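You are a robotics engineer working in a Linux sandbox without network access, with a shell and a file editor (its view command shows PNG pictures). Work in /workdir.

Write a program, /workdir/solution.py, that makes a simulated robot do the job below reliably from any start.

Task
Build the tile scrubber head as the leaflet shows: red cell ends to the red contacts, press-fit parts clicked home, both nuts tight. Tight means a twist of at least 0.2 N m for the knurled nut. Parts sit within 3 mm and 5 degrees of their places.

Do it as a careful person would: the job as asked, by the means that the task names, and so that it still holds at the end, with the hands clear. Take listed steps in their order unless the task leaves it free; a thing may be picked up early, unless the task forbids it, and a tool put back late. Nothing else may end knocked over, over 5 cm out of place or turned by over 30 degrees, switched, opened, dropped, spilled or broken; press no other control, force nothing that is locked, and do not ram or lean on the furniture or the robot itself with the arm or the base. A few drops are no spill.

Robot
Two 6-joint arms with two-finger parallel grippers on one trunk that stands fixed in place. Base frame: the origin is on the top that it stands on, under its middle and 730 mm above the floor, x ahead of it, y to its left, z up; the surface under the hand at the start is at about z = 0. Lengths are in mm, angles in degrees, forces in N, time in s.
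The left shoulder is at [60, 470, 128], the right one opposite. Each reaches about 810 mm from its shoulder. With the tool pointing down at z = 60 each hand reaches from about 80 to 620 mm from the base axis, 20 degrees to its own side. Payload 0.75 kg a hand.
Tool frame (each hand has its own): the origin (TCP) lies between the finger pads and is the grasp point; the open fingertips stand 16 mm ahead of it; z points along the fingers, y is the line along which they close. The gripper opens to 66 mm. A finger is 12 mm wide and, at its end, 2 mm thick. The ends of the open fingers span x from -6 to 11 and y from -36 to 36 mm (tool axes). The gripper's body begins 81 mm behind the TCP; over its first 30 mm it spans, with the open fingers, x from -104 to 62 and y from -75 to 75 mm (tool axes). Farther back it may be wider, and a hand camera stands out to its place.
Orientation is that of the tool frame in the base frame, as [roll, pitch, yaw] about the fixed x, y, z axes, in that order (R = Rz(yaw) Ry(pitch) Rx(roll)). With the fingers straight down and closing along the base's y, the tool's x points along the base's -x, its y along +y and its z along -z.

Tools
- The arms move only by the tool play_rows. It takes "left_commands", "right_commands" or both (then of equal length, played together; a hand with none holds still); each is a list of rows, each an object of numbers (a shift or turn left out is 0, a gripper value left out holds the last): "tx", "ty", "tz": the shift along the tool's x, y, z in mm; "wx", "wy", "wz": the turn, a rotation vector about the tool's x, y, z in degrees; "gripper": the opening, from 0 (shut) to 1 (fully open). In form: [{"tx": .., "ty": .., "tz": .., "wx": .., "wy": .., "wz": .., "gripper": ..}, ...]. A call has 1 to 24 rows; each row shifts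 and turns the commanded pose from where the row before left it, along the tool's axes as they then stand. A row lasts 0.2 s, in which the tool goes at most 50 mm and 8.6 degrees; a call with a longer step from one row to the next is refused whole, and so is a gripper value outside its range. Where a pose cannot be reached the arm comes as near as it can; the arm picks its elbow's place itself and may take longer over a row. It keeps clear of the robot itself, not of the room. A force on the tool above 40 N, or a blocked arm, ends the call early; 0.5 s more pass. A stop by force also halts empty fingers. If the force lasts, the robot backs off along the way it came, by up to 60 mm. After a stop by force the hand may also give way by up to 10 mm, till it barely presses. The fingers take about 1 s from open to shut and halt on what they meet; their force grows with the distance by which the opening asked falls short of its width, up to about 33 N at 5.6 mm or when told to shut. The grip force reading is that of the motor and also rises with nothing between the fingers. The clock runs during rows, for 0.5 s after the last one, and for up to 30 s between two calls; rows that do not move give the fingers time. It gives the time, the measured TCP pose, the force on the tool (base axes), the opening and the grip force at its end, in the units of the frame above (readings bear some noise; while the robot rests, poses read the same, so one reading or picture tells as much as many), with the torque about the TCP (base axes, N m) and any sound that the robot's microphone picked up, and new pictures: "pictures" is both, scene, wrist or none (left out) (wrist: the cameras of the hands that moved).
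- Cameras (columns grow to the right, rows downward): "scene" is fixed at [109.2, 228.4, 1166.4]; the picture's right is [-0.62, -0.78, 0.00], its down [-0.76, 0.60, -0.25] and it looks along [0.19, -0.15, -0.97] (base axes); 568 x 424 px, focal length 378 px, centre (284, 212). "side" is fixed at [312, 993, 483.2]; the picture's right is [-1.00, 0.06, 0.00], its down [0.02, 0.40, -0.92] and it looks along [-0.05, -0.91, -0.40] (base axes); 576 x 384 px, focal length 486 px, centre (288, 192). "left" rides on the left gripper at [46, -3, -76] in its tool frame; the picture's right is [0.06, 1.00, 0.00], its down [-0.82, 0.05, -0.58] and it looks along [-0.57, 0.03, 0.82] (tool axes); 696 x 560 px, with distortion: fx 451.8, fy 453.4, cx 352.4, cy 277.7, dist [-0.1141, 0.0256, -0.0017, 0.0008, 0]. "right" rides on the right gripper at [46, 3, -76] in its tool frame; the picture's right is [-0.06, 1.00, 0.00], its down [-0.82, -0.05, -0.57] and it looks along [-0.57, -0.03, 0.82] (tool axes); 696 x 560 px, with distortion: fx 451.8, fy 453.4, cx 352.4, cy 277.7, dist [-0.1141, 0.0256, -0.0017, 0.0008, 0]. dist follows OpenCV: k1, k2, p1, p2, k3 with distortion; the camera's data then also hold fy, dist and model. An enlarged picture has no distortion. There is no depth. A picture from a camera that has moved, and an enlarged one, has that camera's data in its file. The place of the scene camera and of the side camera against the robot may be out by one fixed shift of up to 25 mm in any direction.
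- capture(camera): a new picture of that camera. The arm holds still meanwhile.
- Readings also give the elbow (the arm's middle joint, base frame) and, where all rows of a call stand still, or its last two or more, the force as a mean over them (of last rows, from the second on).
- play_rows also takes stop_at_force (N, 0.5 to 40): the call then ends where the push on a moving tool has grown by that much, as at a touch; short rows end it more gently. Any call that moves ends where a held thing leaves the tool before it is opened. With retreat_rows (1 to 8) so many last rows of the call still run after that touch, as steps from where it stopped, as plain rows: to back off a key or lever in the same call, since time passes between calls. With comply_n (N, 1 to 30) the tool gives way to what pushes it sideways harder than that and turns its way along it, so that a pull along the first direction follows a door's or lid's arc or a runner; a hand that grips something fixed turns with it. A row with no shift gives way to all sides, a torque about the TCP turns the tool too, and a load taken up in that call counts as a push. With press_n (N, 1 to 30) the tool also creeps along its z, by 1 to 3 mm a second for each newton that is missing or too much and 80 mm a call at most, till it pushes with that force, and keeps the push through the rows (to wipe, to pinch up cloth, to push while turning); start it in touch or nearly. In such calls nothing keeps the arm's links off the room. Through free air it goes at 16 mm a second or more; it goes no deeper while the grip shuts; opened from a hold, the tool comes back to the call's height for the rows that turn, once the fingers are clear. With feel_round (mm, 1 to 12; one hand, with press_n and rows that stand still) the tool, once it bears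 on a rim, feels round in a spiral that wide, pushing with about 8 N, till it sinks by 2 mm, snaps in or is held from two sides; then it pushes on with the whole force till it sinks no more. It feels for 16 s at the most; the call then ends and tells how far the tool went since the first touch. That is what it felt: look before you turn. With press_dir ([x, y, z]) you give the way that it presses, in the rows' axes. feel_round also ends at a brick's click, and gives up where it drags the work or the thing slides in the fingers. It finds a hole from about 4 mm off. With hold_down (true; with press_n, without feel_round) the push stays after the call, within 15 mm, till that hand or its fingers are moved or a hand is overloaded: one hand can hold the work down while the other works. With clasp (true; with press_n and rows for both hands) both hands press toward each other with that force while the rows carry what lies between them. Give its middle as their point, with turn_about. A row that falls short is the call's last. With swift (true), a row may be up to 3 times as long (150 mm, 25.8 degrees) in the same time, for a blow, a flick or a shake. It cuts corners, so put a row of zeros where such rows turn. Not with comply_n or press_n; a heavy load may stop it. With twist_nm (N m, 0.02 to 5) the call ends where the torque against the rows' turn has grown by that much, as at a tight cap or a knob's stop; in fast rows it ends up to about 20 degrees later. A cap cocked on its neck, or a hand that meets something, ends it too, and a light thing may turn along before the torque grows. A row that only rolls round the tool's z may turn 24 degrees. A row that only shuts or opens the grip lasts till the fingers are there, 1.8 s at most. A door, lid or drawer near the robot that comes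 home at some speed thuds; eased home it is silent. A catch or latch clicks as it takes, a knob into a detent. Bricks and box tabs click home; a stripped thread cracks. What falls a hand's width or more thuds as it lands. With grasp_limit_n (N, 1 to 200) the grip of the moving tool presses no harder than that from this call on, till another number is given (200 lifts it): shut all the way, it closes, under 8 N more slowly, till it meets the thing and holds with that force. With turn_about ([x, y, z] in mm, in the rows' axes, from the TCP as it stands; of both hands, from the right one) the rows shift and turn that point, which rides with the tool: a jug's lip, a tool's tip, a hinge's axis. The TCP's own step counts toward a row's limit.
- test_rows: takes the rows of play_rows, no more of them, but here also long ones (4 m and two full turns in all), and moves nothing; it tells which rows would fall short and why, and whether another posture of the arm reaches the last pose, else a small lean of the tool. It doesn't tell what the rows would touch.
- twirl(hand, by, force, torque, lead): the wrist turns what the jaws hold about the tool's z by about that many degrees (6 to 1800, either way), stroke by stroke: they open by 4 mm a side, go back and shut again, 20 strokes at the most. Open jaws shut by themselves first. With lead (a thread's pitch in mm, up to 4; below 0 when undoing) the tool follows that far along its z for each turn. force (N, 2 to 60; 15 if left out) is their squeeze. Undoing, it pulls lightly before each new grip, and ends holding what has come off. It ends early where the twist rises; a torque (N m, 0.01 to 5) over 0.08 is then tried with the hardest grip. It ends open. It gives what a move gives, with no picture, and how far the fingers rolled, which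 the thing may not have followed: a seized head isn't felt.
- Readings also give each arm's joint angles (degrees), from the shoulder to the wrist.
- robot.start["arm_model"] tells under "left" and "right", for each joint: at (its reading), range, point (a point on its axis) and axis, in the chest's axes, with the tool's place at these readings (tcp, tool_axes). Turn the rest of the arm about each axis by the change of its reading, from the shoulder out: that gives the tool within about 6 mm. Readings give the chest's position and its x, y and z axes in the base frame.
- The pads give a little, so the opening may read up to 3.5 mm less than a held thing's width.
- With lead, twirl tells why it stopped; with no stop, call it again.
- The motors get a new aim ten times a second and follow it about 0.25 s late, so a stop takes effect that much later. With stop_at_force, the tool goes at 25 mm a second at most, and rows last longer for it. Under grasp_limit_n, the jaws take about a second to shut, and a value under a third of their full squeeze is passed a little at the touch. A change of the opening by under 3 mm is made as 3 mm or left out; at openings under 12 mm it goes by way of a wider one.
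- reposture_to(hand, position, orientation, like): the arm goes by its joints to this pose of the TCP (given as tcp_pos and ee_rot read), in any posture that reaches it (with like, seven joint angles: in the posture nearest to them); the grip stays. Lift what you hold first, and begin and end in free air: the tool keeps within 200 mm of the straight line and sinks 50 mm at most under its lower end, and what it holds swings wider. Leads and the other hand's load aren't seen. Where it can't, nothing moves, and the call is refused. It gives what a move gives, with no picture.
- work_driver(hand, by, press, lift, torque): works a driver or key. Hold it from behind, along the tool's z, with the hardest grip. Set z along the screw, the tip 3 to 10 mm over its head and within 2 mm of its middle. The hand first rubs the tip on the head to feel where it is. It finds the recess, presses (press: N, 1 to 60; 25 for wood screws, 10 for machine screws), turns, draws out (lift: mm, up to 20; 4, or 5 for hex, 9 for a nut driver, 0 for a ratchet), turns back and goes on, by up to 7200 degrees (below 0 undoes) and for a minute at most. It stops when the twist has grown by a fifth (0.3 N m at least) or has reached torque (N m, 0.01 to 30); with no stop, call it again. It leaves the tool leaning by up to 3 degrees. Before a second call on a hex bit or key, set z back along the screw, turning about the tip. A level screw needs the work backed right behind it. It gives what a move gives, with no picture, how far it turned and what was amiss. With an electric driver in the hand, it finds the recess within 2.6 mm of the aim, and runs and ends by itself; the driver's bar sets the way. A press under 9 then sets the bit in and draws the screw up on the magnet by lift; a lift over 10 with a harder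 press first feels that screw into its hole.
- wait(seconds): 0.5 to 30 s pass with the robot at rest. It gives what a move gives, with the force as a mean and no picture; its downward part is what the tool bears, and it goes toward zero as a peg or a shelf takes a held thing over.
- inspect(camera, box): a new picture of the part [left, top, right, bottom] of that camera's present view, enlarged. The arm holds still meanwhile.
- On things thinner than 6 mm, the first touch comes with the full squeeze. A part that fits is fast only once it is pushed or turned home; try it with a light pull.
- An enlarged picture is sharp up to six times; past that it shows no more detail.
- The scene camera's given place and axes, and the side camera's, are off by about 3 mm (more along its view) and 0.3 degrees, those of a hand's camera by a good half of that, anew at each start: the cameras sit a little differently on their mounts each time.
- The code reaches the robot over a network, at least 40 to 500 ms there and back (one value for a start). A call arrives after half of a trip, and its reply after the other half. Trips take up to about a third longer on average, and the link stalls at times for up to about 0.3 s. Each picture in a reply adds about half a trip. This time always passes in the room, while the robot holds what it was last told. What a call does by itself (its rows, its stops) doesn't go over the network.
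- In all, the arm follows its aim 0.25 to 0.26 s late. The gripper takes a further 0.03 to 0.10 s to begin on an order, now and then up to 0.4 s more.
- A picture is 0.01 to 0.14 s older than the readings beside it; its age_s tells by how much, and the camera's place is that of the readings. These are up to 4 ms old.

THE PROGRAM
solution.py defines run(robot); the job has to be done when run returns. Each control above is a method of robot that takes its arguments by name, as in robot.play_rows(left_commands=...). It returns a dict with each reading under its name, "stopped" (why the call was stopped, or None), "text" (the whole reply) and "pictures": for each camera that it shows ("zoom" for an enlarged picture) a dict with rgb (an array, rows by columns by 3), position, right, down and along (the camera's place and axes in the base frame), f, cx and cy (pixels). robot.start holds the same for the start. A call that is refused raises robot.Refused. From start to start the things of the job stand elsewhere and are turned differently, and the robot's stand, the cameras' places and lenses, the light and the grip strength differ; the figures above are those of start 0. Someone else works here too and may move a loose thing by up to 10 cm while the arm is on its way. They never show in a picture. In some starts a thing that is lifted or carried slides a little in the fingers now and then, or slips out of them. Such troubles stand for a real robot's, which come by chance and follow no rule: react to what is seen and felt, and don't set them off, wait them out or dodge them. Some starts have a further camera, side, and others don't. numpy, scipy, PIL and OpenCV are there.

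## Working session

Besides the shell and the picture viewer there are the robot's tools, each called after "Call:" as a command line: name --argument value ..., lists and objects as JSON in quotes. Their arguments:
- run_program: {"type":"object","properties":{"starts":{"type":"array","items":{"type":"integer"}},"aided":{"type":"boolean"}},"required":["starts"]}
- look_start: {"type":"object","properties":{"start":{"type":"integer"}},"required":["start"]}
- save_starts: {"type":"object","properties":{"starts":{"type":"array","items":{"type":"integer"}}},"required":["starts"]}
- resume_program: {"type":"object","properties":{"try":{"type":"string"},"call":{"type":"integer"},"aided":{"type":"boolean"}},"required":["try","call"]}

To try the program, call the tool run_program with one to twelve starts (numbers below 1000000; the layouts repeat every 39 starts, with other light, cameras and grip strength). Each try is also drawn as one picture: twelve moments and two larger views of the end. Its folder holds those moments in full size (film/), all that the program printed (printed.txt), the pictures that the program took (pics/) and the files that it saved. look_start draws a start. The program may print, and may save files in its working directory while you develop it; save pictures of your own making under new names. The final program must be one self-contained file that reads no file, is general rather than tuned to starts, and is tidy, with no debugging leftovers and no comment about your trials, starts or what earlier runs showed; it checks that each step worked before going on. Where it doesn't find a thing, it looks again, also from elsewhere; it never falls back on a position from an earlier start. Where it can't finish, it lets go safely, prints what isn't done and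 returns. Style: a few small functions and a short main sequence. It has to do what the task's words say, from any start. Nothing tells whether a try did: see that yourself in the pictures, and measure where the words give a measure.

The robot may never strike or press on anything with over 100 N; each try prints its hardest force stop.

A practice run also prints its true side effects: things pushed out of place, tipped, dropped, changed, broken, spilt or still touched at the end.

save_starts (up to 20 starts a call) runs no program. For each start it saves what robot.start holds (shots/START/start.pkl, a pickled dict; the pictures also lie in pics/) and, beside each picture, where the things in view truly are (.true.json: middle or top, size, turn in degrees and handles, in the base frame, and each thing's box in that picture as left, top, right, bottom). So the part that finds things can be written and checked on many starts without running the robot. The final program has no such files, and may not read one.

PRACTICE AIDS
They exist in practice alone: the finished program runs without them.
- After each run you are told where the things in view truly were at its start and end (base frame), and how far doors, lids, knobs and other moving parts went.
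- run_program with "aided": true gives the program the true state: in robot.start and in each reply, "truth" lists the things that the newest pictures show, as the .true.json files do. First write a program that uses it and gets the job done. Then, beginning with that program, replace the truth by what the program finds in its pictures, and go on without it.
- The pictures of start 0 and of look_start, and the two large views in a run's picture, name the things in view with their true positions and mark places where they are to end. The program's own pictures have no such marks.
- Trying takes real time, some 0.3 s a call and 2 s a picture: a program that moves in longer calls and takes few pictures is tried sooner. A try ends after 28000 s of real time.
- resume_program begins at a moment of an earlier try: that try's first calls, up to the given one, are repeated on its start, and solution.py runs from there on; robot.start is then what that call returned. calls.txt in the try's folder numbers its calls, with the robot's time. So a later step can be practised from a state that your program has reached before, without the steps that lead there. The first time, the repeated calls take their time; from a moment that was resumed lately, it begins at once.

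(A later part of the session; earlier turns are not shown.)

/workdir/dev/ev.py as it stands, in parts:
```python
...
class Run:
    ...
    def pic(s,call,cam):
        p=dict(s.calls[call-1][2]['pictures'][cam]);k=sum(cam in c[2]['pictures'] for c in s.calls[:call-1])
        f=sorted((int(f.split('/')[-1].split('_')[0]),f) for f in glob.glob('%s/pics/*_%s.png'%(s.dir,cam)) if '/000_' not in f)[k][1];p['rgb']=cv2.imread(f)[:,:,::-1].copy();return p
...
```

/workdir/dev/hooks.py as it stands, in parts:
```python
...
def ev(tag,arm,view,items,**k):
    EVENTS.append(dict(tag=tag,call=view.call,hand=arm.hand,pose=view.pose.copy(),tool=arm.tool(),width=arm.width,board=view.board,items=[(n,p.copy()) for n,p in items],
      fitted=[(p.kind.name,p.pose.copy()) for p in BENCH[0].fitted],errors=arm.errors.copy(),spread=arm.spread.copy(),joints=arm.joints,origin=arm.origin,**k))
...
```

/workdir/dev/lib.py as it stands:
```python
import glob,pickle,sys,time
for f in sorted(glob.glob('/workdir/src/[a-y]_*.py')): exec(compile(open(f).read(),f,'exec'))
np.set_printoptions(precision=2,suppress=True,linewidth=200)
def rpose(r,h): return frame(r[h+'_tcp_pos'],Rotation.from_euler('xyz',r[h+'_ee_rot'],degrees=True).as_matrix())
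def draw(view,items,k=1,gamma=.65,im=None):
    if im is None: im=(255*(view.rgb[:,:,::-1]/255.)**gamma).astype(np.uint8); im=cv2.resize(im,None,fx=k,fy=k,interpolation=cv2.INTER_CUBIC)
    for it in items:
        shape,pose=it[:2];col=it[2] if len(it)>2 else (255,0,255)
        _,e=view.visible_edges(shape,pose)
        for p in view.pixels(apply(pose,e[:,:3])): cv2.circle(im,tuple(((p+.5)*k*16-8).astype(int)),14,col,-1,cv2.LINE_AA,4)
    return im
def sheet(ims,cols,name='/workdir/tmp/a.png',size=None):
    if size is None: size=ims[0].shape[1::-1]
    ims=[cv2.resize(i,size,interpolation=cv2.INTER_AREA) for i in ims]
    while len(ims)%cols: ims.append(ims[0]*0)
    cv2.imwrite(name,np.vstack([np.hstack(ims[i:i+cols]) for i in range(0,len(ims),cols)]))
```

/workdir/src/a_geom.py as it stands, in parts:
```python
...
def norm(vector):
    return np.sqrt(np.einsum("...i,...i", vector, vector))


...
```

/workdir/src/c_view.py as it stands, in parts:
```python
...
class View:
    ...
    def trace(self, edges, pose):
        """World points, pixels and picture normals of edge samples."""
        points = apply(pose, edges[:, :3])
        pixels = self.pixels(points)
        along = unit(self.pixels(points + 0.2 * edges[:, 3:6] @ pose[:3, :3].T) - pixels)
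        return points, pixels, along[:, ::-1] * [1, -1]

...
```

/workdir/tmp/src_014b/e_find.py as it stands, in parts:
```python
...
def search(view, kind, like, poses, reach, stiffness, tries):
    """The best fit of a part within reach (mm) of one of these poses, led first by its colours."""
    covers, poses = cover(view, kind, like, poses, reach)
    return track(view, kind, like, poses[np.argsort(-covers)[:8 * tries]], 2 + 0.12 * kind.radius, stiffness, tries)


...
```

View /workdir/tmp/b.png

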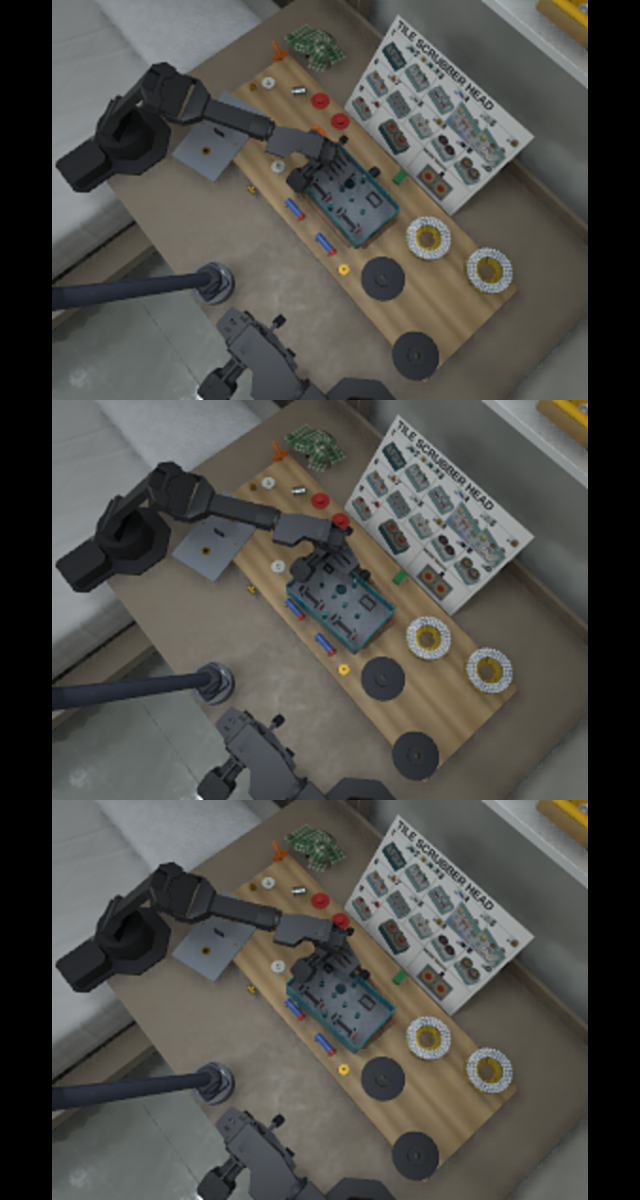

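View /workdir/tmp/a.png

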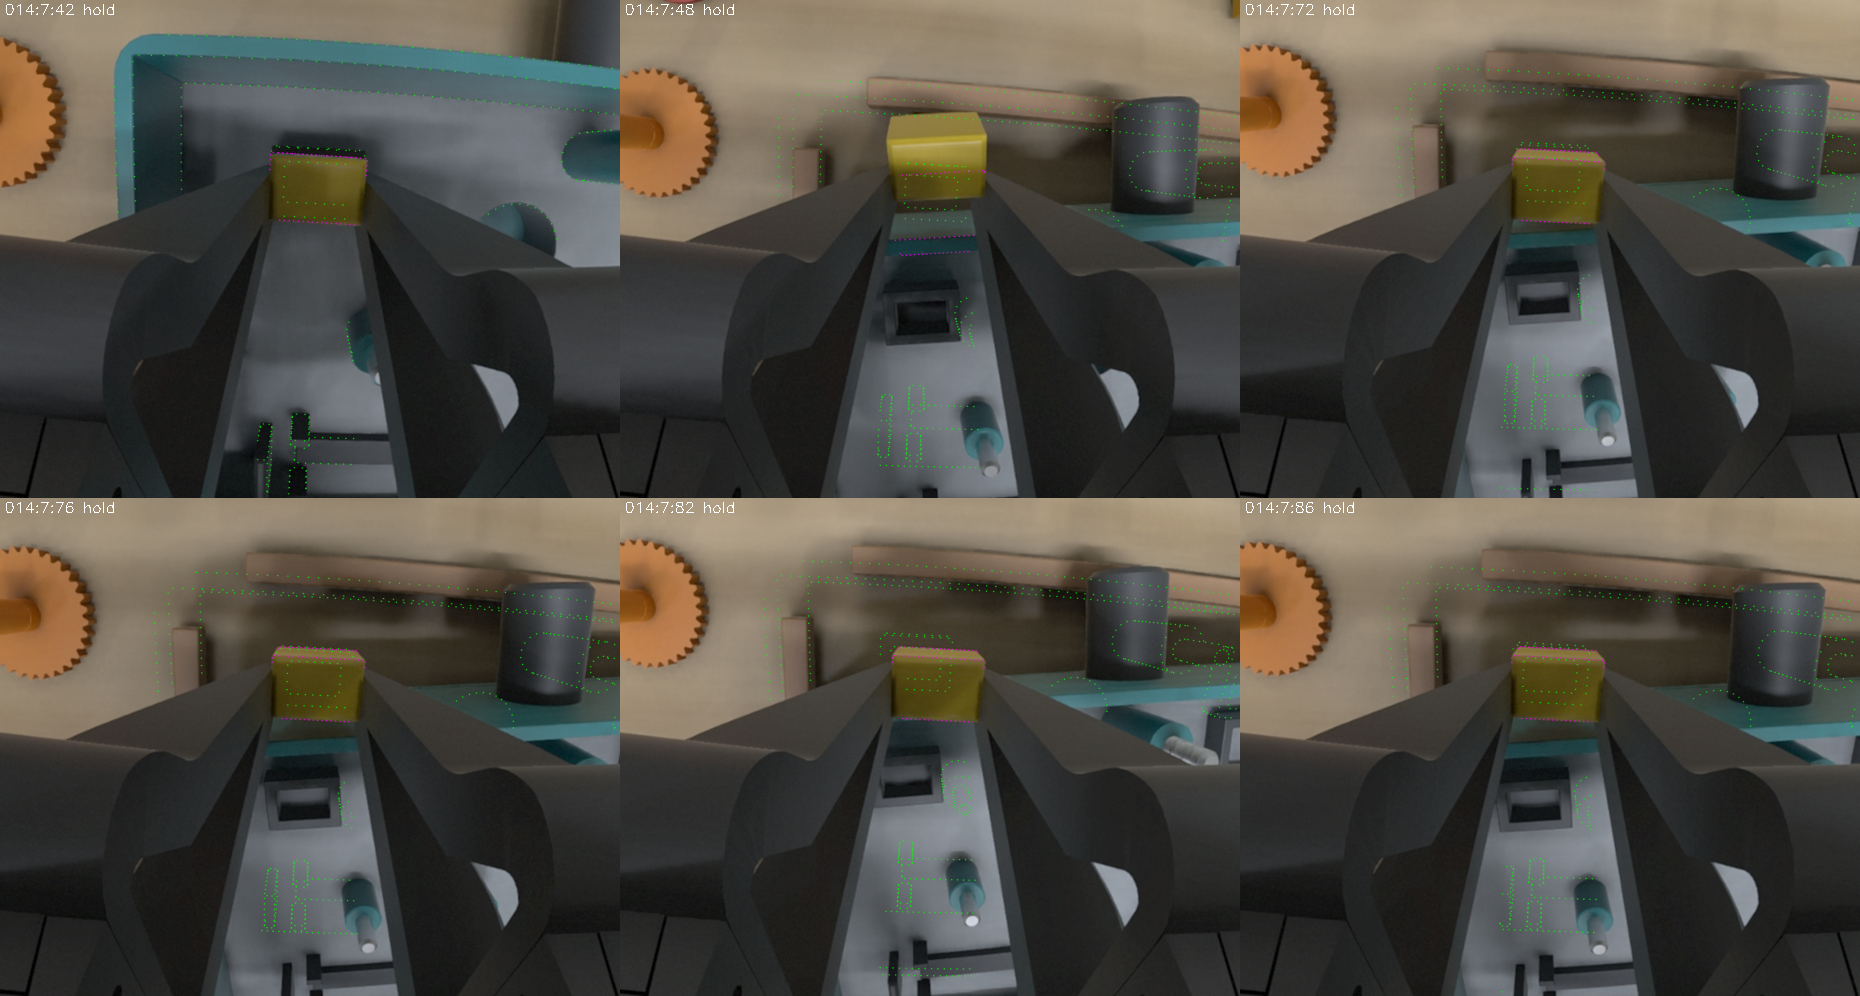

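```bash
cd /workdir && python3 - <<'E' | cut -c1-420
__name__='x'
exec(open('/workdir/dev/ev.py').read())
for name,cs in (('014:7',(42,43,44)),('014:11',range(58,75)),('014:17',range(60,100)),('014:18',range(60,80))):
    R=Run(name)
    for c in cs:
        n,k,r=R.calls[c-1];h='left' if 'left_commands' in k else 'right'
        if r.get('stopped') or name=='014:7':
            print(name,c,np.array(R.calls[c-2][2][h+'_tcp_pos']),np.array(r[h+'_tcp_pos']),r[h+'_contact_force'],len(k.get(h+'_commands',[])),[round(norm([x['tx'],x['ty'],x['tz']]),1) for x in k.get(h+'_commands',[])]);print('    ',r['stopped'])
E
grep -h "register" runs/014_start*/trace.txt | python3 -c "
import sys,re,numpy as np
G=[];n=0
for l in sys.stdin:
    if 'False' in l: n+=1;continue
    if int(l.split()[0])>25: G.append([float(x) for x in re.search(r'\[(.*)\]',l)[1].split()]+[int(l.split()[0])])
G=np.array(G);d=np.linalg.norm(G[:,:3],axis=1);a=np.linalg.norm(G[:,3:6],axis=1);print(len(G),n,np.percentile(d,[50,90,99,99.9]),np.percentile(a,[50,90,99,99.9]));print(G[np.argsort(-d)[:12]])"; grep -c "register False" runs/014_start*/trace.txt
```

```text
014:7 42 [428.1  36.   69.3] [428.   36.1  69.2] [13.2, -19.3, 26.8] 3 [np.float64(10.4), np.float64(0.5), np.float64(0.0)]
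     None
014:7 43 [428.   36.1  69.2] [428.1  36.4  69.4] [1.1, -1.9, 2.2] 4 [np.float64(15.7), np.float64(4.4), np.float64(0.5), np.float64(0.0)]
     stopped in row 2 (left hand): the force on the tool passed its limit at 40 N (the readings are from after the stop); the commanded pose is now the measured one
014:7 44 [428.1  36.4  69.4] [425.9  35.1 114.1] [-0.5, 1.2, -13.0] 13 [np.float64(8.4), np.float64(8.5), np.float64(0.0), np.float64(9.7), np.float64(4.1), np.float64(4.9), np.float64(7.3), np.float64(8.6), np.float64(8.6), np.float64(7.3), np.float64(4.9), np.float64(1.7), np.float64(0.0)]
     None
014:11 58 [434.3 -50.1  77.7] [434.1 -49.8  77.7] [-6.8, -8.7, -3.3] 3 [np.float64(8.3), np.float64(0.5), np.float64(0.0)]
     stopped in row 3 (right hand): the force on the tool passed its limit at 40 N (the readings are from after the stop); the commanded pose is now the measured one
014:17 76 [437.3 -54.6  78.7] [436.8 -54.   77.6] [0.3, -1.0, -1.6] 4 [np.float64(14.7), np.float64(4.1), np.float64(0.5), np.float64(0.0)]
     stopped in row 4 (right hand): the force on the tool passed its limit at 40 N (the readings are from after the stop); the commanded pose is now the measured one
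014:17 87 [437.9 -54.5  77.7] [438.  -54.1  76.7] [-2.6, -3.6, -2.2] 3 [np.float64(8.7), np.float64(0.5), np.float64(0.0)]
     stopped in row 3 (right hand): the force on the tool passed its limit at 40 N (the readings are from after the stop); the commanded pose is now the measured one
014:18 72 [430.9 -53.5  74.9] [430.7 -54.2  71.3] [-2.0, -1.9, -1.8] 4 [np.float64(14.8), np.float64(4.2), np.float64(0.5), np.float64(0.0)]
     stopped in row 4 (right hand): the force on the tool passed its limit at 40 N (the readings are from after the stop); the commanded pose is now the measured one
1029 54 [0.42426407 1.25299641 2.0550905  5.31362563] [0.1        0.3        0.55807812 2.54384308]
[[-7.50e+00  8.50e+00 -3.20e+00 -4.20e+00  4.30e+00  4.20e+00  5.50e+01]
 [-4.00e+00 -3.60e+00 -2.00e-01 -1.00e-01  2.30e+00 -1.20e+00  6.10e+01]
 [ 1.20e+00  2.40e+00  9.00e-01  4.00e-01 -1.00e-01 -4.00e-01  2.88e+02]
 [ 1.40e+00  2.40e+00  3.00e-01  4.00e-01 -0.00e+00 -2.00e-01  2.93e+02]
 [ 7.00e-01  1.30e+00 -1.80e+00  2.00e-01  3.00e-01 -2.00e-01  2.92e+02]
 [ 9.00e-01 -6.00e-01 -1.90e+00  1.00e-01 -2.00e-01  4.00e-01  4.26e+02]
 [-1.20e+00 -1.80e+00  1.00e-01 -0.00e+00 -2.00e-01 -2.00e-01  3.29e+02]
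 [ 3.00e-01 -1.10e+00 -1.80e+00 -0.00e+00 -0.00e+00  2.00e-01  5.07e+02]
 [-0.00e+00  0.00e+00 -2.10e+00 -2.00e-01 -0.00e+00 -1.00e-01  3.93e+02]
 [-3.00e-01 -1.50e+00 -1.40e+00 -1.00e-01 -1.00e-01 -3.00e-01  5.18e+02]
 [ 1.10e+00  1.60e+00  7.00e-01  1.00e-01 -1.00e-01  4.00e-01  4.70e+01]
 [ 3.00e-01  2.00e-01 -2.00e+00  2.00e-01 -1.00e-01 -3.00e-01  4.30e+02]]
runs/014_start10/trace.txt:3
runs/014_start11/trace.txt:5
runs/014_start12/trace.txt:9
runs/014_start14/trace.txt:10
runs/014_start15/trace.txt:0
runs/014_start16/trace.txt:1
runs/014_start17/trace.txt:2
runs/014_start18/trace.txt:1
runs/014_start19/trace.txt:5
runs/014_start7/trace.txt:17
runs/014_start8/trace.txt:1
```

```bash
cd /workdir && python3 - <<'E'
__name__='x'
exec(open('/workdir/dev/ev.py').read())
R=Run('014:7');ims=[]
for c in (42,43,44):
    try: ims.append(R.pic(c,'left')['rgb'][:,:,::-1])
    except Exception as e: print(c,e)
sheet(ims,3,size=(580,466))
E
```

```text
(no output)
```

View /workdir/tmp/a.png

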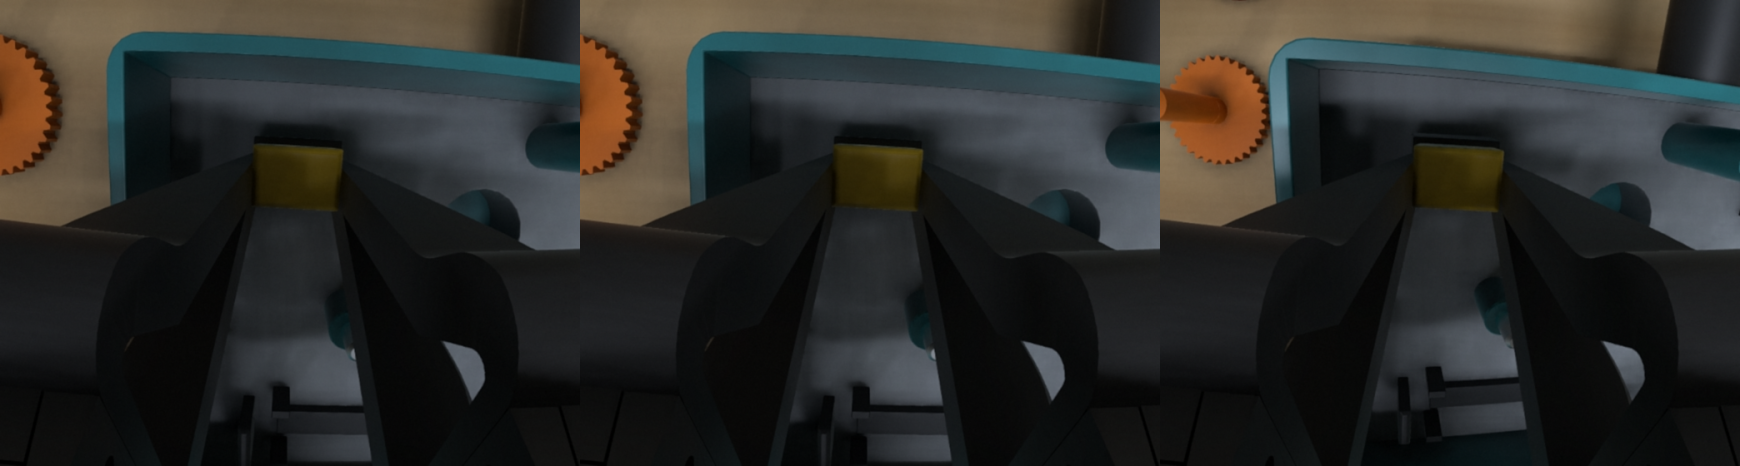

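```bash
cd /workdir && cat > tmp/seg.sh <<'E'
#!/bin/sh
# seg.sh RUN START c0 c1
awk -v a=$3 -v b=$4 '$1>=a && $1<=b' /workdir/runs/$1_start$2/trace.txt | grep -v -E "register True|  off" | sed -E 's/ +/ /g; s/\[ /[/g; s/ \]/]/g' | cut -c1-${5:-150}
E
chmod +x tmp/seg.sh; tmp/seg.sh 014 10 126 166; python3 dev/ev.py 014:10:139,141,144,146,151
```

```text
 130 401.6 sight cell True T m1.34 s0.69 tilt 90 [-121.9 57. 12.9] moved [0.4 -3. -0.2] turned 0 arm [0.4 -0.5 4. -0.4 -0.2 -0.]
 130 401.6 grip left w18 tooltilt 0 q [66. 35. 75. 1. 68. -21.]
 131 405.3 sight cell True m1.07 s0.57 tilt 86 [-122.5 58.1 13.1] moved [-0.6 1.1 0.3] turned -4 arm [0. 0. 0. 0. 0. 0.]
 132 406.8 fingers 28 -> 27.4 tip [-121.4 59.5 20.6]
 134 410.3 stroke from [0.4 1.9 -1.3] to [1.2 1.7 -1.1] [0. -0. -0.1]
 135 412.4 stroke from [1.2 1.7 -1.1] to [1.9 -0.1 0.1] [-0.3 -0.3 -0.2]
 136 413.6 fingers 0 -> 16.3 tip [-122.5 57.3 6.7]
 137 415.6 hold s0.69 e52 slid [1.1 -0.2 -3.3 0. 3.4 -0.1] at [-123.7 93.8 34.8] ax [-0. -57.3] F [-0.2 -0.5 -7.9] w16.3
 137 415.6 place SEAT tooltilt 4 q [57. 40. 61. 3. 74. -30.]
 138 418.9 hold s0.63 e45 slid [0.1 -0. 0. 0. -0.7 0.3] at [-41.3 87.6 62.6] ax [-0.4 -57.3] F [-2. 2.4 2.6] w16.3
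 139 421.6 stroke from [1.2 0.4 5.7] to [-0.8 1. -2.] [-0.2 0. -0.]
 139 421.6 hold s0.66 e48 slid [-0. -0.1 0.3 -0. 0.1 -0.3] at [-43.5 88. 55.2] ax [0.3 -57.3] F [-6.6 11.8 0.3] w16.3
 139 421.6 lined up h 2.6
 140 424.6 dip 10.6 push 2 went [-1.1 -0.3 -7.5]
 140 424.6 hold s0.62 e43 slid [-0.4 0.1 -2.1 0. 4. 0.1] at [-43.9 87.7 50.4] ax [-0. -57.2] F [-7.7 10.2 1.3] w16.6
 141 427.1 hold s0.46 e21 slid [-0.4 -0.5 -2.6 -0.1 4.8 -0.6] at [-43.9 87.1 47.2] ax [0.3 -57.1] F [8.3 -14. 7.4] w16.5
 142 429.3 dip 1.0 push 9 went [-0. -0. -1.3]
 142 429.3 hold s0.65 e43 slid [-0.3 0.5 -5.6 0.1 5.5 0.3] at [-43.3 87.5 51.7] ax [0.1 -56.4] F [-4.3 8.2 6.] w16.5
 143 431.2 dip 1.0 push 15 went [-0.1 -0. -1.4]
 143 431.2 hold s0.63 e40 slid [-0.2 0. -0.4 0. 0.6 0.] at [-43.3 87.3 50.9] ax [-0.1 -56.3] F [1.4 -3. 13.8] w16.5
 144 433.2 dip 1.0 push 21 went [-0. -0. -0.1]
 144 433.2 hold s0.64 e42 slid [-0.1 -0. 0. -0. 0.1 -0.] at [-43.3 87.3 50.8] ax [-0. -56.3] F [10.8 -17.1 23.3] w16.5
 145 435.2 dip 1.0 push 27 went [-0.1 0.1 -0.2]
 145 435.2 hold s0.62 e41 slid [0.1 -0. -0.1 -0. -0.1 -0.1] at [-43.3 87.4 50.7] ax [0. -56.3] F [4.5 -8.2 25.2] w16.5
 146 437.4 dip 1.0 push 40 went [-0. 1.3 -2.6]
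 146 437.4 hold s0.55 e29 slid [0.5 0. -2.3 0. -2.2 0.2] at [-43.2 89.4 50.8] ax [-0.2 -56.6] F [12.3 -17.6 33.3] w16.3
 146 437.4 SETBACK in press_home the part does not go home
 147 441.3 let go None w14.8
 147 441.3 PART 3 cell cpu 97
 147 441.3 place SEAT tooltilt 16 q [55. 33. 76. 11. 56. -36.]
 148 443.7 hold s0.35 e8 slid [7.2 -0.3 5.9 -0.1 -9.6 -0.1] at [-42.4 93.6 53.5] ax [-0. -56.4] F [11.8 -17.4 -1.9] w14.8
 149 447.6 stroke from [0.3 6.8 1.5] to [-1.1 2.2 -0.6] [0.3 0.1 -0.1]
 149 447.6 hold s0.34 e6 slid [0. -0.5 -1.1 -0.1 0.9 -0.6] at [-43.9 89.3 57.9] ax [0.5 -57.3] F [-10.1 17.8 -3.1] w14.8
 150 450.4 stroke from [-0.9 2. -0.4] to [1.4 0.1 -0.4] [0.5 -0.1 -0.1]
 150 450.4 hold s0.36 e8 slid [0.1 -0.1 0.2 -0. -0.3 -0.2] at [-41.5 87.4 57.4] ax [0.1 -57.3] F [1.9 -2.9 3.6] w14.8
 150 450.4 lined up h 4.6
 151 453.5 dip 12.6 push 2 went [-0.2 0.1 -3.2]
 151 453.5 hold s0.44 e18 slid [-11.9 1. -8.4 0.4 16.2 0.6] at [-40.9 76.9 64.1] ax [-0.6 -55.] F [-5.8 9.4 8.] w14.8
 151 453.5 SETBACK in measure the part has swung in the fingers
 152 457.5 let go None w14.8
 153 460.6 hold s0.71 e52 slid [0.2 0. 2.2 0.1 -8.2 0.4] at [-122.4 87. 41.1] ax [-0.2 -56.2] F [0.5 1. 2.5] w14.8
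 155 466.5 let go 29 w28.8
```

View /workdir/tmp/a.png

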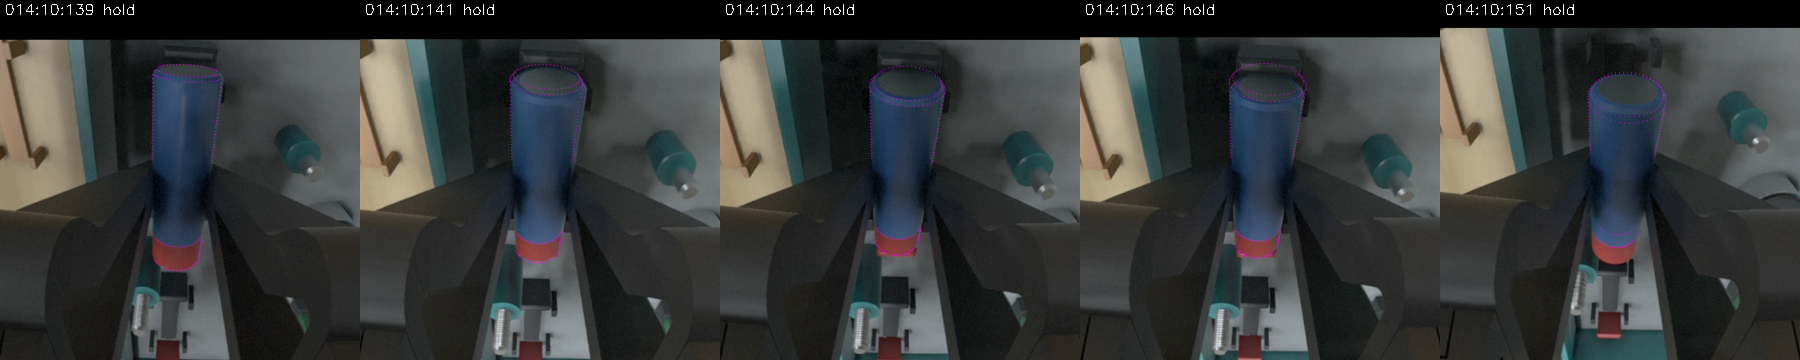

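```bash
cd /workdir && cat > tmp/pre.py <<'E'
__name__='x'
exec(open('/workdir/dev/ev.py').read())
import re
out=collections.defaultdict(list)
for f in sorted(glob.glob('/workdir/runs/01[34]_start*/trace.txt')):
    L=open(f).read().split('\n');part=None;seq=[];name=f.split('/')[-2].replace('_start',':')
    for i,l in enumerate(L):
        if ' PART ' in l: part=l.split()[4]+l.split()[3];seq=[];on=False
        if 'lined up' in l: on=True;seq=[]
        if part and on and '  off' in l:
            m=np.array(re.search(r'\[(.*)\]',l)[1].split(),float);ax=np.array(re.search(r'ax \[(.*?)\]',L[i-1])[1].split(),float) if 'ax [' in L[i-1] else np.zeros(2)
            z=float(re.search(r'at \[(.*?)\]',L[i-1])[1].split()[2]) if 'ax [' in L[i-1] else 0
            t=np.degrees(np.arccos(min(1,norm(ax)/57.3))) if 'cell' in part else norm(ax)
            seq.append('%.1f/%.0f°'%(m[2],t))
        m=re.search(r'dip 1.0 push (\d+)',l)
        if m and part and on: seq.append('P'+m[1])
        if 'HEARD snap' in l and part and on: out[re.sub(r'\d','',part)].append(name[2:]+' '+' '.join(seq)+' snap');on=False
        if 'SETBACK' in l and part and on and re.sub(r'\d','',part) in ('fuse','control','cell','pinion'): out[re.sub(r'\d','',part)].append(name[2:]+' '+' '.join(seq)+' FAIL');on=False
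for k,v in out.items():
    print(k);[print('  ',x) for x in v]
E
python3 tmp/pre.py | cut -c1-150
```

```text
brush
   3:0 -7.8/1° P9 2.6/1° snap
   3:1 -3.0/0° 7.4/1° 7.5/1° P9 7.4/1° P15 7.2/1° snap
   3:2 -8.1/1° P9 2.2/1° P15 1.9/1° snap
   3:2 -8.9/1° P9 1.6/1° P15 1.7/1° P21 1.8/3° P27 1.9/3° snap
   3:3 -2.1/1° 3.2/0° P9 3.2/0° P15 3.0/0° snap
   4:11 -2.1/1° 3.7/1° P9 2.6/1° P15 2.4/0° P21 2.2/0° snap
   4:11 -8.6/1° P9 1.8/1° P15 2.3/2° P21 2.4/3° snap
   4:12 -7.5/3° P9 2.4/2° snap
   4:12 -8.2/1° P9 2.0/1° snap
   4:19 -8.0/2° P9 2.4/2° P15 2.1/2° snap
   4:19 -7.1/1° P9 3.2/1° P15 2.5/1° snap
pinion
   3:13 -5.0/1° P9 -2.8/1° P15 -4.0/1° snap
   3:4 -8.3/2° P9 1.3/2° snap
   3:5 -7.0/1° P9 0.8/2° P15 0.7/2° snap
   3:6 -9.1/1° P9 0.3/1° snap
   3:9 -9.3/0° P9 0.2/0° P15 0.2/0° snap
   4:10 -7.8/1° P9 1.8/2° P15 1.6/2° P21 1.4/1° snap
   4:11 -9.4/1° P9 -0.0/1° snap
   4:12 -6.1/2° P9 3.0/2° P15 2.6/4° FAIL
   4:12 -8.5/0° P9 1.2/0° snap
   4:14 -6.5/0° P9 -0.7/0° snap
   4:16 -8.9/2° P9 0.7/2° P15 0.5/2° snap
   4:17 -9.1/1° snap
   4:18 -9.3/1° P9 0.3/1° snap
   4:19 -9.3/1° P9 -0.4/1° snap
   4:8 -9.1/1° P9 0.3/1° snap
fuse
   3:4 -1.4/1° 6.4/3° 5.8/1° P9 4.5/1° P15 3.9/1° snap
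   3:5 -1.8/1° 5.1/1° P9 5.0/1° P15 4.8/1° P21 2.6/1° snap
   3:6 -3.0/2° 5.1/1° P9 5.1/1° P15 4.0/1° P21 3.9/1° snap
   3:9 -1.3/1° 4.4/0° P9 4.1/0° P15 3.8/1° snap
   4:10 -1.2/1° 5.3/0° P9 4.8/0° P15 4.3/0° snap
   4:11 -3.5/1° P9 5.2/1° P15 4.3/1° P21 1.0/1° snap
   4:12 -3.7/0° P9 5.5/0° P15 4.3/0° snap
   4:14 -1.4/0° 5.1/1° P9 5.1/1° P15 3.9/1° P21 2.5/1° snap
   4:16 -4.4/0° P9 4.1/0° snap
   4:17 -1.2/1° 5.5/1° P9 5.5/1° P15 5.4/1° P21 5.0/1° P27 4.2/1° snap
   4:18 -1.2/0° 7.5/0° 4.5/1° P9 4.5/1° P15 4.4/1° P21 4.3/1° snap
   4:19 -4.7/1° P9 1.5/1° snap
   4:7 -1.1/0° 6.7/0° 5.7/0° P9 5.7/0° P15 5.6/0° P21 4.2/1° P27 4.2/1° FAIL
   4:8 -1.2/0° 8.1/0° 7.8/1° P9 6.5/1° P15 5.6/1° P21 5.1/1° snap
control
   3:4 -2.3/0° 4.6/0° P9 4.8/0° P15 4.0/0° P21 3.9/0° snap
   3:5 -2.6/0° 4.2/0° P9 4.1/0° P15 4.1/0° P21 4.1/0° snap
   3:6 -1.8/1° 4.5/0° P9 4.5/0° P15 4.5/0° P21 4.4/0° P27 1.9/0° snap
   3:9 -3.8/1° P9 3.8/1° snap
   4:10 -1.9/1° 4.8/1° P9 4.3/1° P15 3.5/1° snap
   4:11 -4.5/0° P9 11.0/3° P15 10.9/3° P21 10.8/3° FAIL
   4:11 2.5/1° FAIL
   4:11 -6.7/1° P9 1.9/1° P18 1.8/1° snap
   4:12 -3.2/0° 4.6/0° P9 4.2/0° P15 2.2/0° snap
   4:14 -1.9/0° 6.1/1° 6.0/0° P9 6.0/0° P15 5.1/0° snap
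   4:16 -2.5/1° 6.0/0° 5.1/0° P9 5.1/0° P15 4.4/0° P21 2.6/0° snap
   4:17 -3.2/1° 5.1/1° P9 5.3/1° P15 5.2/1° P21 4.9/1° P27 5.2/1° FAIL
   4:17 -4.3/0° P9 5.0/0° P15 5.0/0° P21 10.9/2° FAIL
   4:17 -3.0/1° 6.0/0° 5.7/1° P9 FAIL
   4:17 -1.8/1° 6.3/1° 5.4/0° P9 5.3/0° P18 2.8/0° snap
   4:18 -1.5/1° 3.7/0° P9 3.7/0° P15 3.7/0° P21 3.7/1° P27 3.6/1° snap
   4:19 -1.6/0° 4.5/0° P9 4.3/0° P15 3.2/0° P21 1.0/0° snap
   4:8 -1.9/1° 7.2/0° 5.1/0° P9 5.2/0° P15 5.1/0° P21 5.0/0° snap
cell
   3:4 -7.4/0° 1.9/0° snap
   3:5 -6.9/3° 5.3/0° P9 5.2/0° snap
   3:5 -6.1/0° 6.7/0° 2.4/0° snap
   3:6 -4.0/8° snap
   3:9 -6.9/0° 5.8/0° snap
   4:10 -4.8/3° 5.9/5° P9 7.2/10° P15 6.1/11° P21 6.0/11° P27 5.9/11° P40 7.1/9° FAIL
   4:10  FAIL
   4:10 -6.0/5° 6.2/5° 2.7/0° snap
   4:10 -5.8/0° snap
   4:11 -6.6/0° 6.6/0° snap
   4:11 -6.2/0° 6.2/0° snap
   4:12 -6.2/0° 6.2/0° snap
   4:12 -5.6/0° 6.7/0° 6.6/0° P9 6.6/0° P15 6.3/0° snap
   4:14 -4.9/3° 7.0/3° 4.2/0° snap
   4:14 -6.9/0° 5.4/0° snap
   4:16 -6.9/0° snap
   4:16 -6.7/0° 5.7/0° snap
   4:17 -7.2/0° 1.9/0° snap
   4:17 -6.7/0° 5.2/0° snap
   4:18 -6.1/0° 6.4/0° snap
   4:18 -6.3/0° 5.4/0° snap
   4:19 -5.6/3° 6.4/0° 3.7/0° snap
   4:19 -7.3/0° snap
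   4:8 -6.2/0° 6.0/0° P9 5.4/0° snap
   4:8 -6.1/0° 4.8/0° snap
knurled
   4:11 -3.8/0° snap
   4:12 -7.6/1° snap
   4:16 -2.1/1° -7.3/1° snap
   4:17 -7.4/1° snap
   4:19 -8.6/0° snap
motor
   4:14 -3.1/1° -0.1/0° snap
```

```bash
cd /workdir && tmp/seg.sh 014 11 52 68 140; tmp/seg.sh 014 17 83 96 140; python3 dev/ev.py 014:11:55,56,57,63 014:17:85,86
```

```text
 52 159.8 stroke from [2.8 1.3 3.3] to [-1.1 -0.8 0.1] [-0. 0.1 0.2]
 52 159.8 hold s0.71 e51 slid [0.4 0.1 -0.6 0.4 0.2 0.3] at [43.4 -55.8 42.] ax [-0.5 -0.8] F [-13.7 -17.1 -2.6] w33.6
 53 162.2 stroke from [-1. -1.4 0.5] to [0.2 0.1 -0.5] [0.6 -0.4 0.1]
 53 162.2 hold s0.71 e51 slid [0. -0. -0.1 0.1 -0.1 0.] at [44.4 -54.4 41.1] ax [-0.6 -1.1] F [1.7 -0.4 4.] w33.6
 53 162.2 lined up h 4.7
 54 165.0 dip 12.7 push 2 went [-0.5 -0.5 -9.]
 54 165.0 hold s0.62 e42 slid [0.1 -0. 0. -0.1 -0.1 0.2] at [43.9 -55. 32.] ax [-0.1 -0.3] F [0.7 0.8 9.5] w33.6
 55 166.7 dip 1.0 push 9 went [0.1 0. -0.2]
 55 166.7 hold s0.67 e55 slid [4.6 1.4 -5.5 -0.1 2.5 0.3] at [47.2 -55.8 38.2] ax [-2.7 -0.4] F [9.3 13.9 16.2] w33.4
 56 168.3 dip 1.0 push 15 went [0. -0.1 -0.1]
 56 168.3 hold s0.67 e54 slid [-0.1 0.1 0. -0.1 -0.2 -0.] at [47.2 -55.9 38.2] ax [-2.6 -0.3] F [9.7 12.6 21.8] w33.4
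 57 169.9 dip 1.0 push 21 went [0. -0.1 0.]
 57 169.9 hold s0.67 e54 slid [-0.1 0.1 0. -0.2 -0.3 -0.1] at [47.1 -55.9 38.1] ax [-2.5 -0.2] F [1. -1.5 19.4] w33.4
 58 171.5 STOPPED stopped in row 3 (right hand): the force on the tool passed its limit at 40 N (the reading
 58 171.5 SETBACK in dip stopped in row 3 (right hand): the force on the tool passed its limit at 40 N (the reading
 59 174.9 let go None w33.4
 62 180.7 PART 1 control module cpu 46
 62 180.7 place SEAT tooltilt 12 q [53. 44. 54. -13. 79. -126.]
 63 184.9 hold s0.53 e37 slid [0.3 0.1 -0.2 -0.1 0.4 0.1] at [44.5 -55.1 47.5] ax [-1.3 -0.9] F [-11.1 -14.2 -0.7] w33.4
 64 187.3 stroke from [0.1 -0.7 6.] to [-0.9 -0.7 -2.7] [-0. -0.3 -0.2]
 64 187.3 hold s0.52 e36 slid [0.5 0.1 -0.3 -0. 0.8 -0.] at [43.8 -55.4 39.] ax [-1.4 -0.3] F [-10.8 -14.1 1.6] w33.4
 64 187.3 lined up h 2.6
 65 189.9 dip 10.6 push 2 went [0.3 -0.1 -0.1]
 65 189.9 hold s0.52 e35 slid [0. 0.1 0. -0.1 0. -0.] at [44. -55.4 39.] ax [-1.4 -0.1] F [6.7 8.9 19.] w33.4
 66 192.1 hold s0.76 e45 slid [-9.9 -1.1 -1.1 0.5 -22.3 -1.1] at [34.4 -54.5 38.] ax [21.3 -0.4] F [-15.2 -17.2 12.3] w33.4
 66 192.1 SETBACK in measure the part has swung in the fingers
 67 195.9 let go None w33.4
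 68 198.8 hold s0.80 e45 slid [-0.3 -0.1 0.8 -0.1 0.1 0.] at [129.1 -71.2 15.5] ax [11.9 1.4] F [-11.6 -10.5 0.7] w33.4
 83 234.4 dip 12.8 push 2 went [-0.8 -0.2 -8.9]
 83 234.4 hold s0.60 e37 slid [-0.1 -0. 0.1 -0. -0. 0.] at [44.1 -55. 32.1] ax [-0.2 0.3] F [1.9 1.7 11.2] w32.8
 84 236.5 dip 1.0 push 9 went [0.1 -0. 0.1]
 84 236.5 hold s0.59 e36 slid [0. 0. -0. 0.1 0. 0.] at [44.1 -55. 32.2] ax [-0.1 0.3] F [-7.5 -10.9 8.3] w32.8
 85 238.6 dip 1.0 push 15 went [-0. -0.2 0.]
 85 238.6 hold s0.61 e38 slid [-0. -0. -0. 0. -0.1 0.] at [44.1 -55. 32.2] ax [-0.1 0.2] F [-3. -4.4 15.5] w32.8
 86 240.8 dip 1.0 push 21 went [-0.1 -0.3 -0.2]
 86 240.8 hold s0.72 e51 slid [4.4 -0.9 -5.3 0.1 2.3 0.] at [47.1 -54.2 38.2] ax [-2.4 0.1] F [14.8 16.7 26.] w32.8
 87 242.9 STOPPED stopped in row 3 (right hand): the force on the tool passed its limit at 40 N (the reading
 87 242.9 SETBACK in dip stopped in row 3 (right hand): the force on the tool passed its limit at 40 N (the reading
 88 246.8 let go None w32.8
 92 259.0 hold s0.82 e45 slid [-9.6 1.9 -0.8 -2. -21.1 -1.] at [126.7 -71.4 12.9] ax [10.8 2.2] F [-13. -13.9 0.6] w32.8
 94 264.8 let go 47 w46.8
```

View /workdir/tmp/a.png

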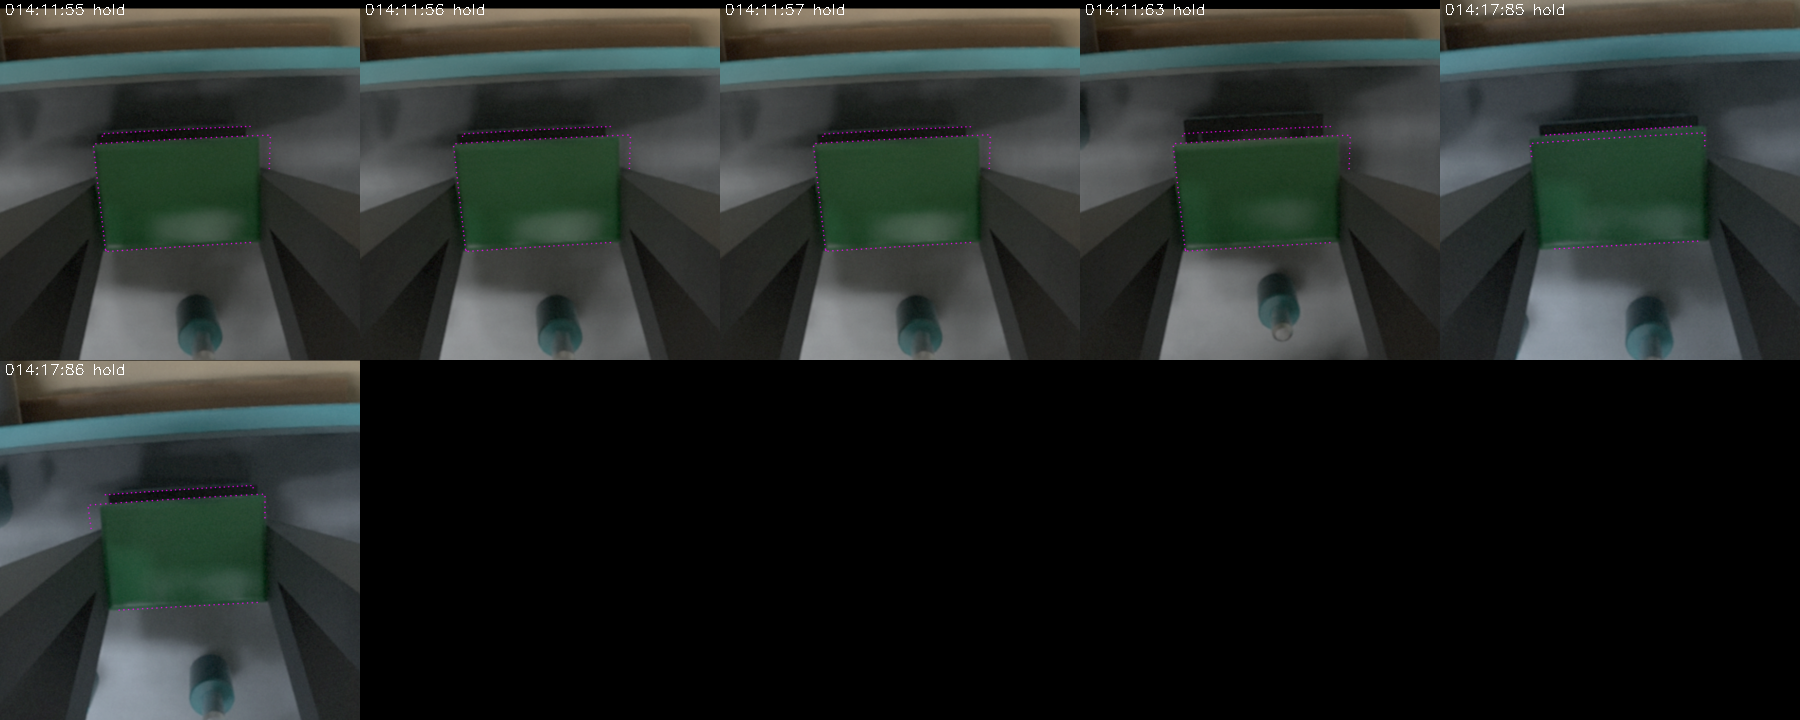

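```bash
cd /workdir && echo 17; tmp/seg.sh 014 17 312 345 140; echo 14; tmp/seg.sh 014 14 290 312 140; echo 12; tmp/seg.sh 014 12 196 222 140
```

```text
17
 317 904.8 survey origin [404. 12.1 17.] missing [] inside [] scene moved [0. 0.1 -0. 0. 0. -0.]
 319 928.3 sight sole plate True T m1.33 s0.78 tilt 0 [-96.1 312.2 11.7] moved [-0.2 -0.1 0.2] turned 0 arm [-0.1 0. -1.4 0. 0. -0.]
 319 928.3 grip left w6 tooltilt 8 q [28. 3. 125. 6. 60. 36.]
 320 931.8 sight sole plate True m1.01 s0.71 tilt 0 [-95.9 311.5 11.6] moved [0.1 -0.7 -0.1] turned 0 arm [0.2 -0.5 -0.3 -0.1 -0.1 0.]
 321 933.6 fingers 16 -> 15.7 tip [-96.1 310.1 28.5]
 323 937.6 stroke from [-0.1 -0.2 1.7] to [0.5 -0.7 0.2] [-0. -0.3 -0.2]
 324 939.0 fingers 0 -> 6.4 tip [-95.9 310.8 7.9]
 325 941.2 hold s0.62 e87 slid [-0.1 -0.3 -0.3 -0. 1.1 -0.] at [-95. 310.4 22.5] ax [1.2 0.] F [1.6 -2.2 -11.2] w6.4
 325 941.2 place STAGE tilt 0 tooltilt 6 q [73. 27. 93. -1. 68. -16.]
 326 947.5 hold s0.20 e-18 slid [0. 0. 0. 0. 0. 0.] at [-211.9 58.3 3.9] ax [-0.5 0.4] F [-1.3 0.9 20.3] w7.6
 327 951.0 STOPPED stopped in row 10 (left hand): the force on the tool passed its limit at 47 N (the reading
 327 951.0 SETBACK in set_down stopped in row 10 (left hand): the force on the tool passed its limit at 47 N (the reading
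 328 954.6 let go None w6.4
 331 961.7 PART 10 sole plate cpu 171
 331 961.7 place STAGE tilt 0 tooltilt 6 q [73. 27. 93. -1. 68. -16.]
 332 966.6 STOPPED stopped in row 18 (left hand): the force on the tool passed its limit at 48 N (the reading
 332 966.6 SETBACK in set_down stopped in row 18 (left hand): the force on the tool passed its limit at 48 N (the reading
 333 970.4 let go None w6.4
 338 986.0 hold s0.55 e70 slid [0.5 -0. -0.7 -0.1 0. -0.1] at [-96.4 311.7 11.] ax [1.5 -0.3] F [-1.3 -0.8 4.] w6.4
 340 991.4 let go 20 w20.4
14
 291 776.3 fingers 0 -> 6.4 tip [-57.6 306. 8.9]
 292 778.2 hold s0.69 e105 slid [0.2 -0.1 -0.6 -0.5 0.9 -0.4] at [-57.8 306. 21.5] ax [1. -0.4] F [-1.2 -0.7 -11.4] w6.4
 292 778.2 place STAGE tilt 0 tooltilt 6 q [71. 22. 101. 0. 62. 34.]
 293 783.1 hold s0.67 e99 slid [-2.2 0.4 -0.5 -1.5 -13. -0.4] at [-212.6 87.2 0.2] ax [-11.9 5.3] F [-3.9 2.9 15.9] w6.6
 295 789.4 let go 21 w21.0
 296 791.5 sight sole plate False T m0.59 s0.34 tilt 0 [-212. 90. -5.5] moved [0. 0. 0.] turned 0 arm [0. 0. 0. 0. 0. 0.]
 296 791.5 SETBACK in approach the part is not where it was seen
 297 814.9 let go 74 w65.8
 311 821.4 survey origin [389.9 7.8 17.] missing ['knurled nut'] inside [] scene moved [0. -0. -0. 0. 0. 0.]
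 311 821.4 PART 10 sole plate cpu 225
12
 196 548.5 stroke from [-1.3 -0.4 6.3] to [-1.3 2. -6.1] [0.1 -0.1 -0.1]
 196 548.5 hold s0.63 e34 slid [0. -0.1 0.1 0.2 0.2 -0.1] at [26.1 19.6 50.9] ax [-0.3 0.1] F [-16.2 18.4 -2.2] w14.9
 197 551.7 stroke from [-1.1 2. -6.3] to [-1.1 2.7 -6.9] [0.1 0. 0.5]
 197 551.7 hold s0.64 e36 slid [-0.7 -0. -0.3 0.2 -6.1 -0.] at [26.1 19.6 50.7] ax [-0.2 6.4] F [-17.7 21.1 -3.6] w15.1
 198 556.3 stroke from [-1.1 2. -6.6] to [-1.7 0.9 -5.5] [0.3 0.5 -0.]
 198 556.3 hold s0.64 e39 slid [-0.1 -0. 0.2 0.2 -0.4 -0.] at [25.6 18.8 51.3] ax [0.4 0.6] F [-18. 24. -5.7] w15.1
 199 559.5 stroke from [-1.6 1.2 -5.9] to [-1.2 -0.2 -6.1] [0.2 -0.1 0.4]
 199 559.5 hold s0.64 e41 slid [0.1 -0. -0.1 0.1 0.6 -0.] at [26.1 17.4 51.3] ax [-0.4 -0.4] F [0.3 1.6 2.7] w15.1
 199 559.5 lined up h -1.0
 200 562.6 dip 7.0 push 2 went [-0.2 -0.1 -5.7]
 200 562.6 hold s0.63 e36 slid [0.2 -0. -0.5 0.5 1.1 -0.1] at [25.9 17.8 46.1] ax [0.5 -1.8] F [5.6 -6.3 10.1] w15.1
 201 564.9 dip 1.0 push 9 went [0.1 0.5 -1.2]
 201 564.9 hold s0.58 e29 slid [-0.4 0.2 -0.4 0.9 -1.9 -0.3] at [26.3 18.1 45.3] ax [1.5 0.1] F [15.8 -19.3 17.4] w14.9
 202 567.3 dip 1.0 push 15 went [-0.3 1.1 -0.7]
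 202 567.3 hold s0.55 e28 slid [-0.4 0.1 -0.3 0.6 -3. -0.2] at [26.3 18.6 45.] ax [2.1 3.2] F [14.5 -18.5 22.] w15.1
 203 570.0 STOPPED stopped in row 4 (left hand): the force on the tool passed its limit at 40 N (the readings
 203 570.0 SETBACK in dip stopped in row 4 (left hand): the force on the tool passed its limit at 40 N (the readings
 204 573.4 let go None w15.1
 207 579.8 PART 7 pinion cpu 112
 207 579.8 SETBACK in place there is no way to set the part down as it is held
 208 583.5 let go None w15.1
 210 590.6 hold s0.61 e32 slid [-0.7 -0.1 -0.4 0.2 -3.8 -0.2] at [162.1 359.3 15.] ax [-10.3 5.4] F [-8.6 1.7 3.2] w15.1
 212 596.2 let go 29 w29.2
 221 603.1 survey origin [393.2 -49.9 17.] missing [] inside [] scene moved [-0.8 0.1 -0. -0. 0. 0.2]
 221 603.1 PART 7 pinion cpu 122
```

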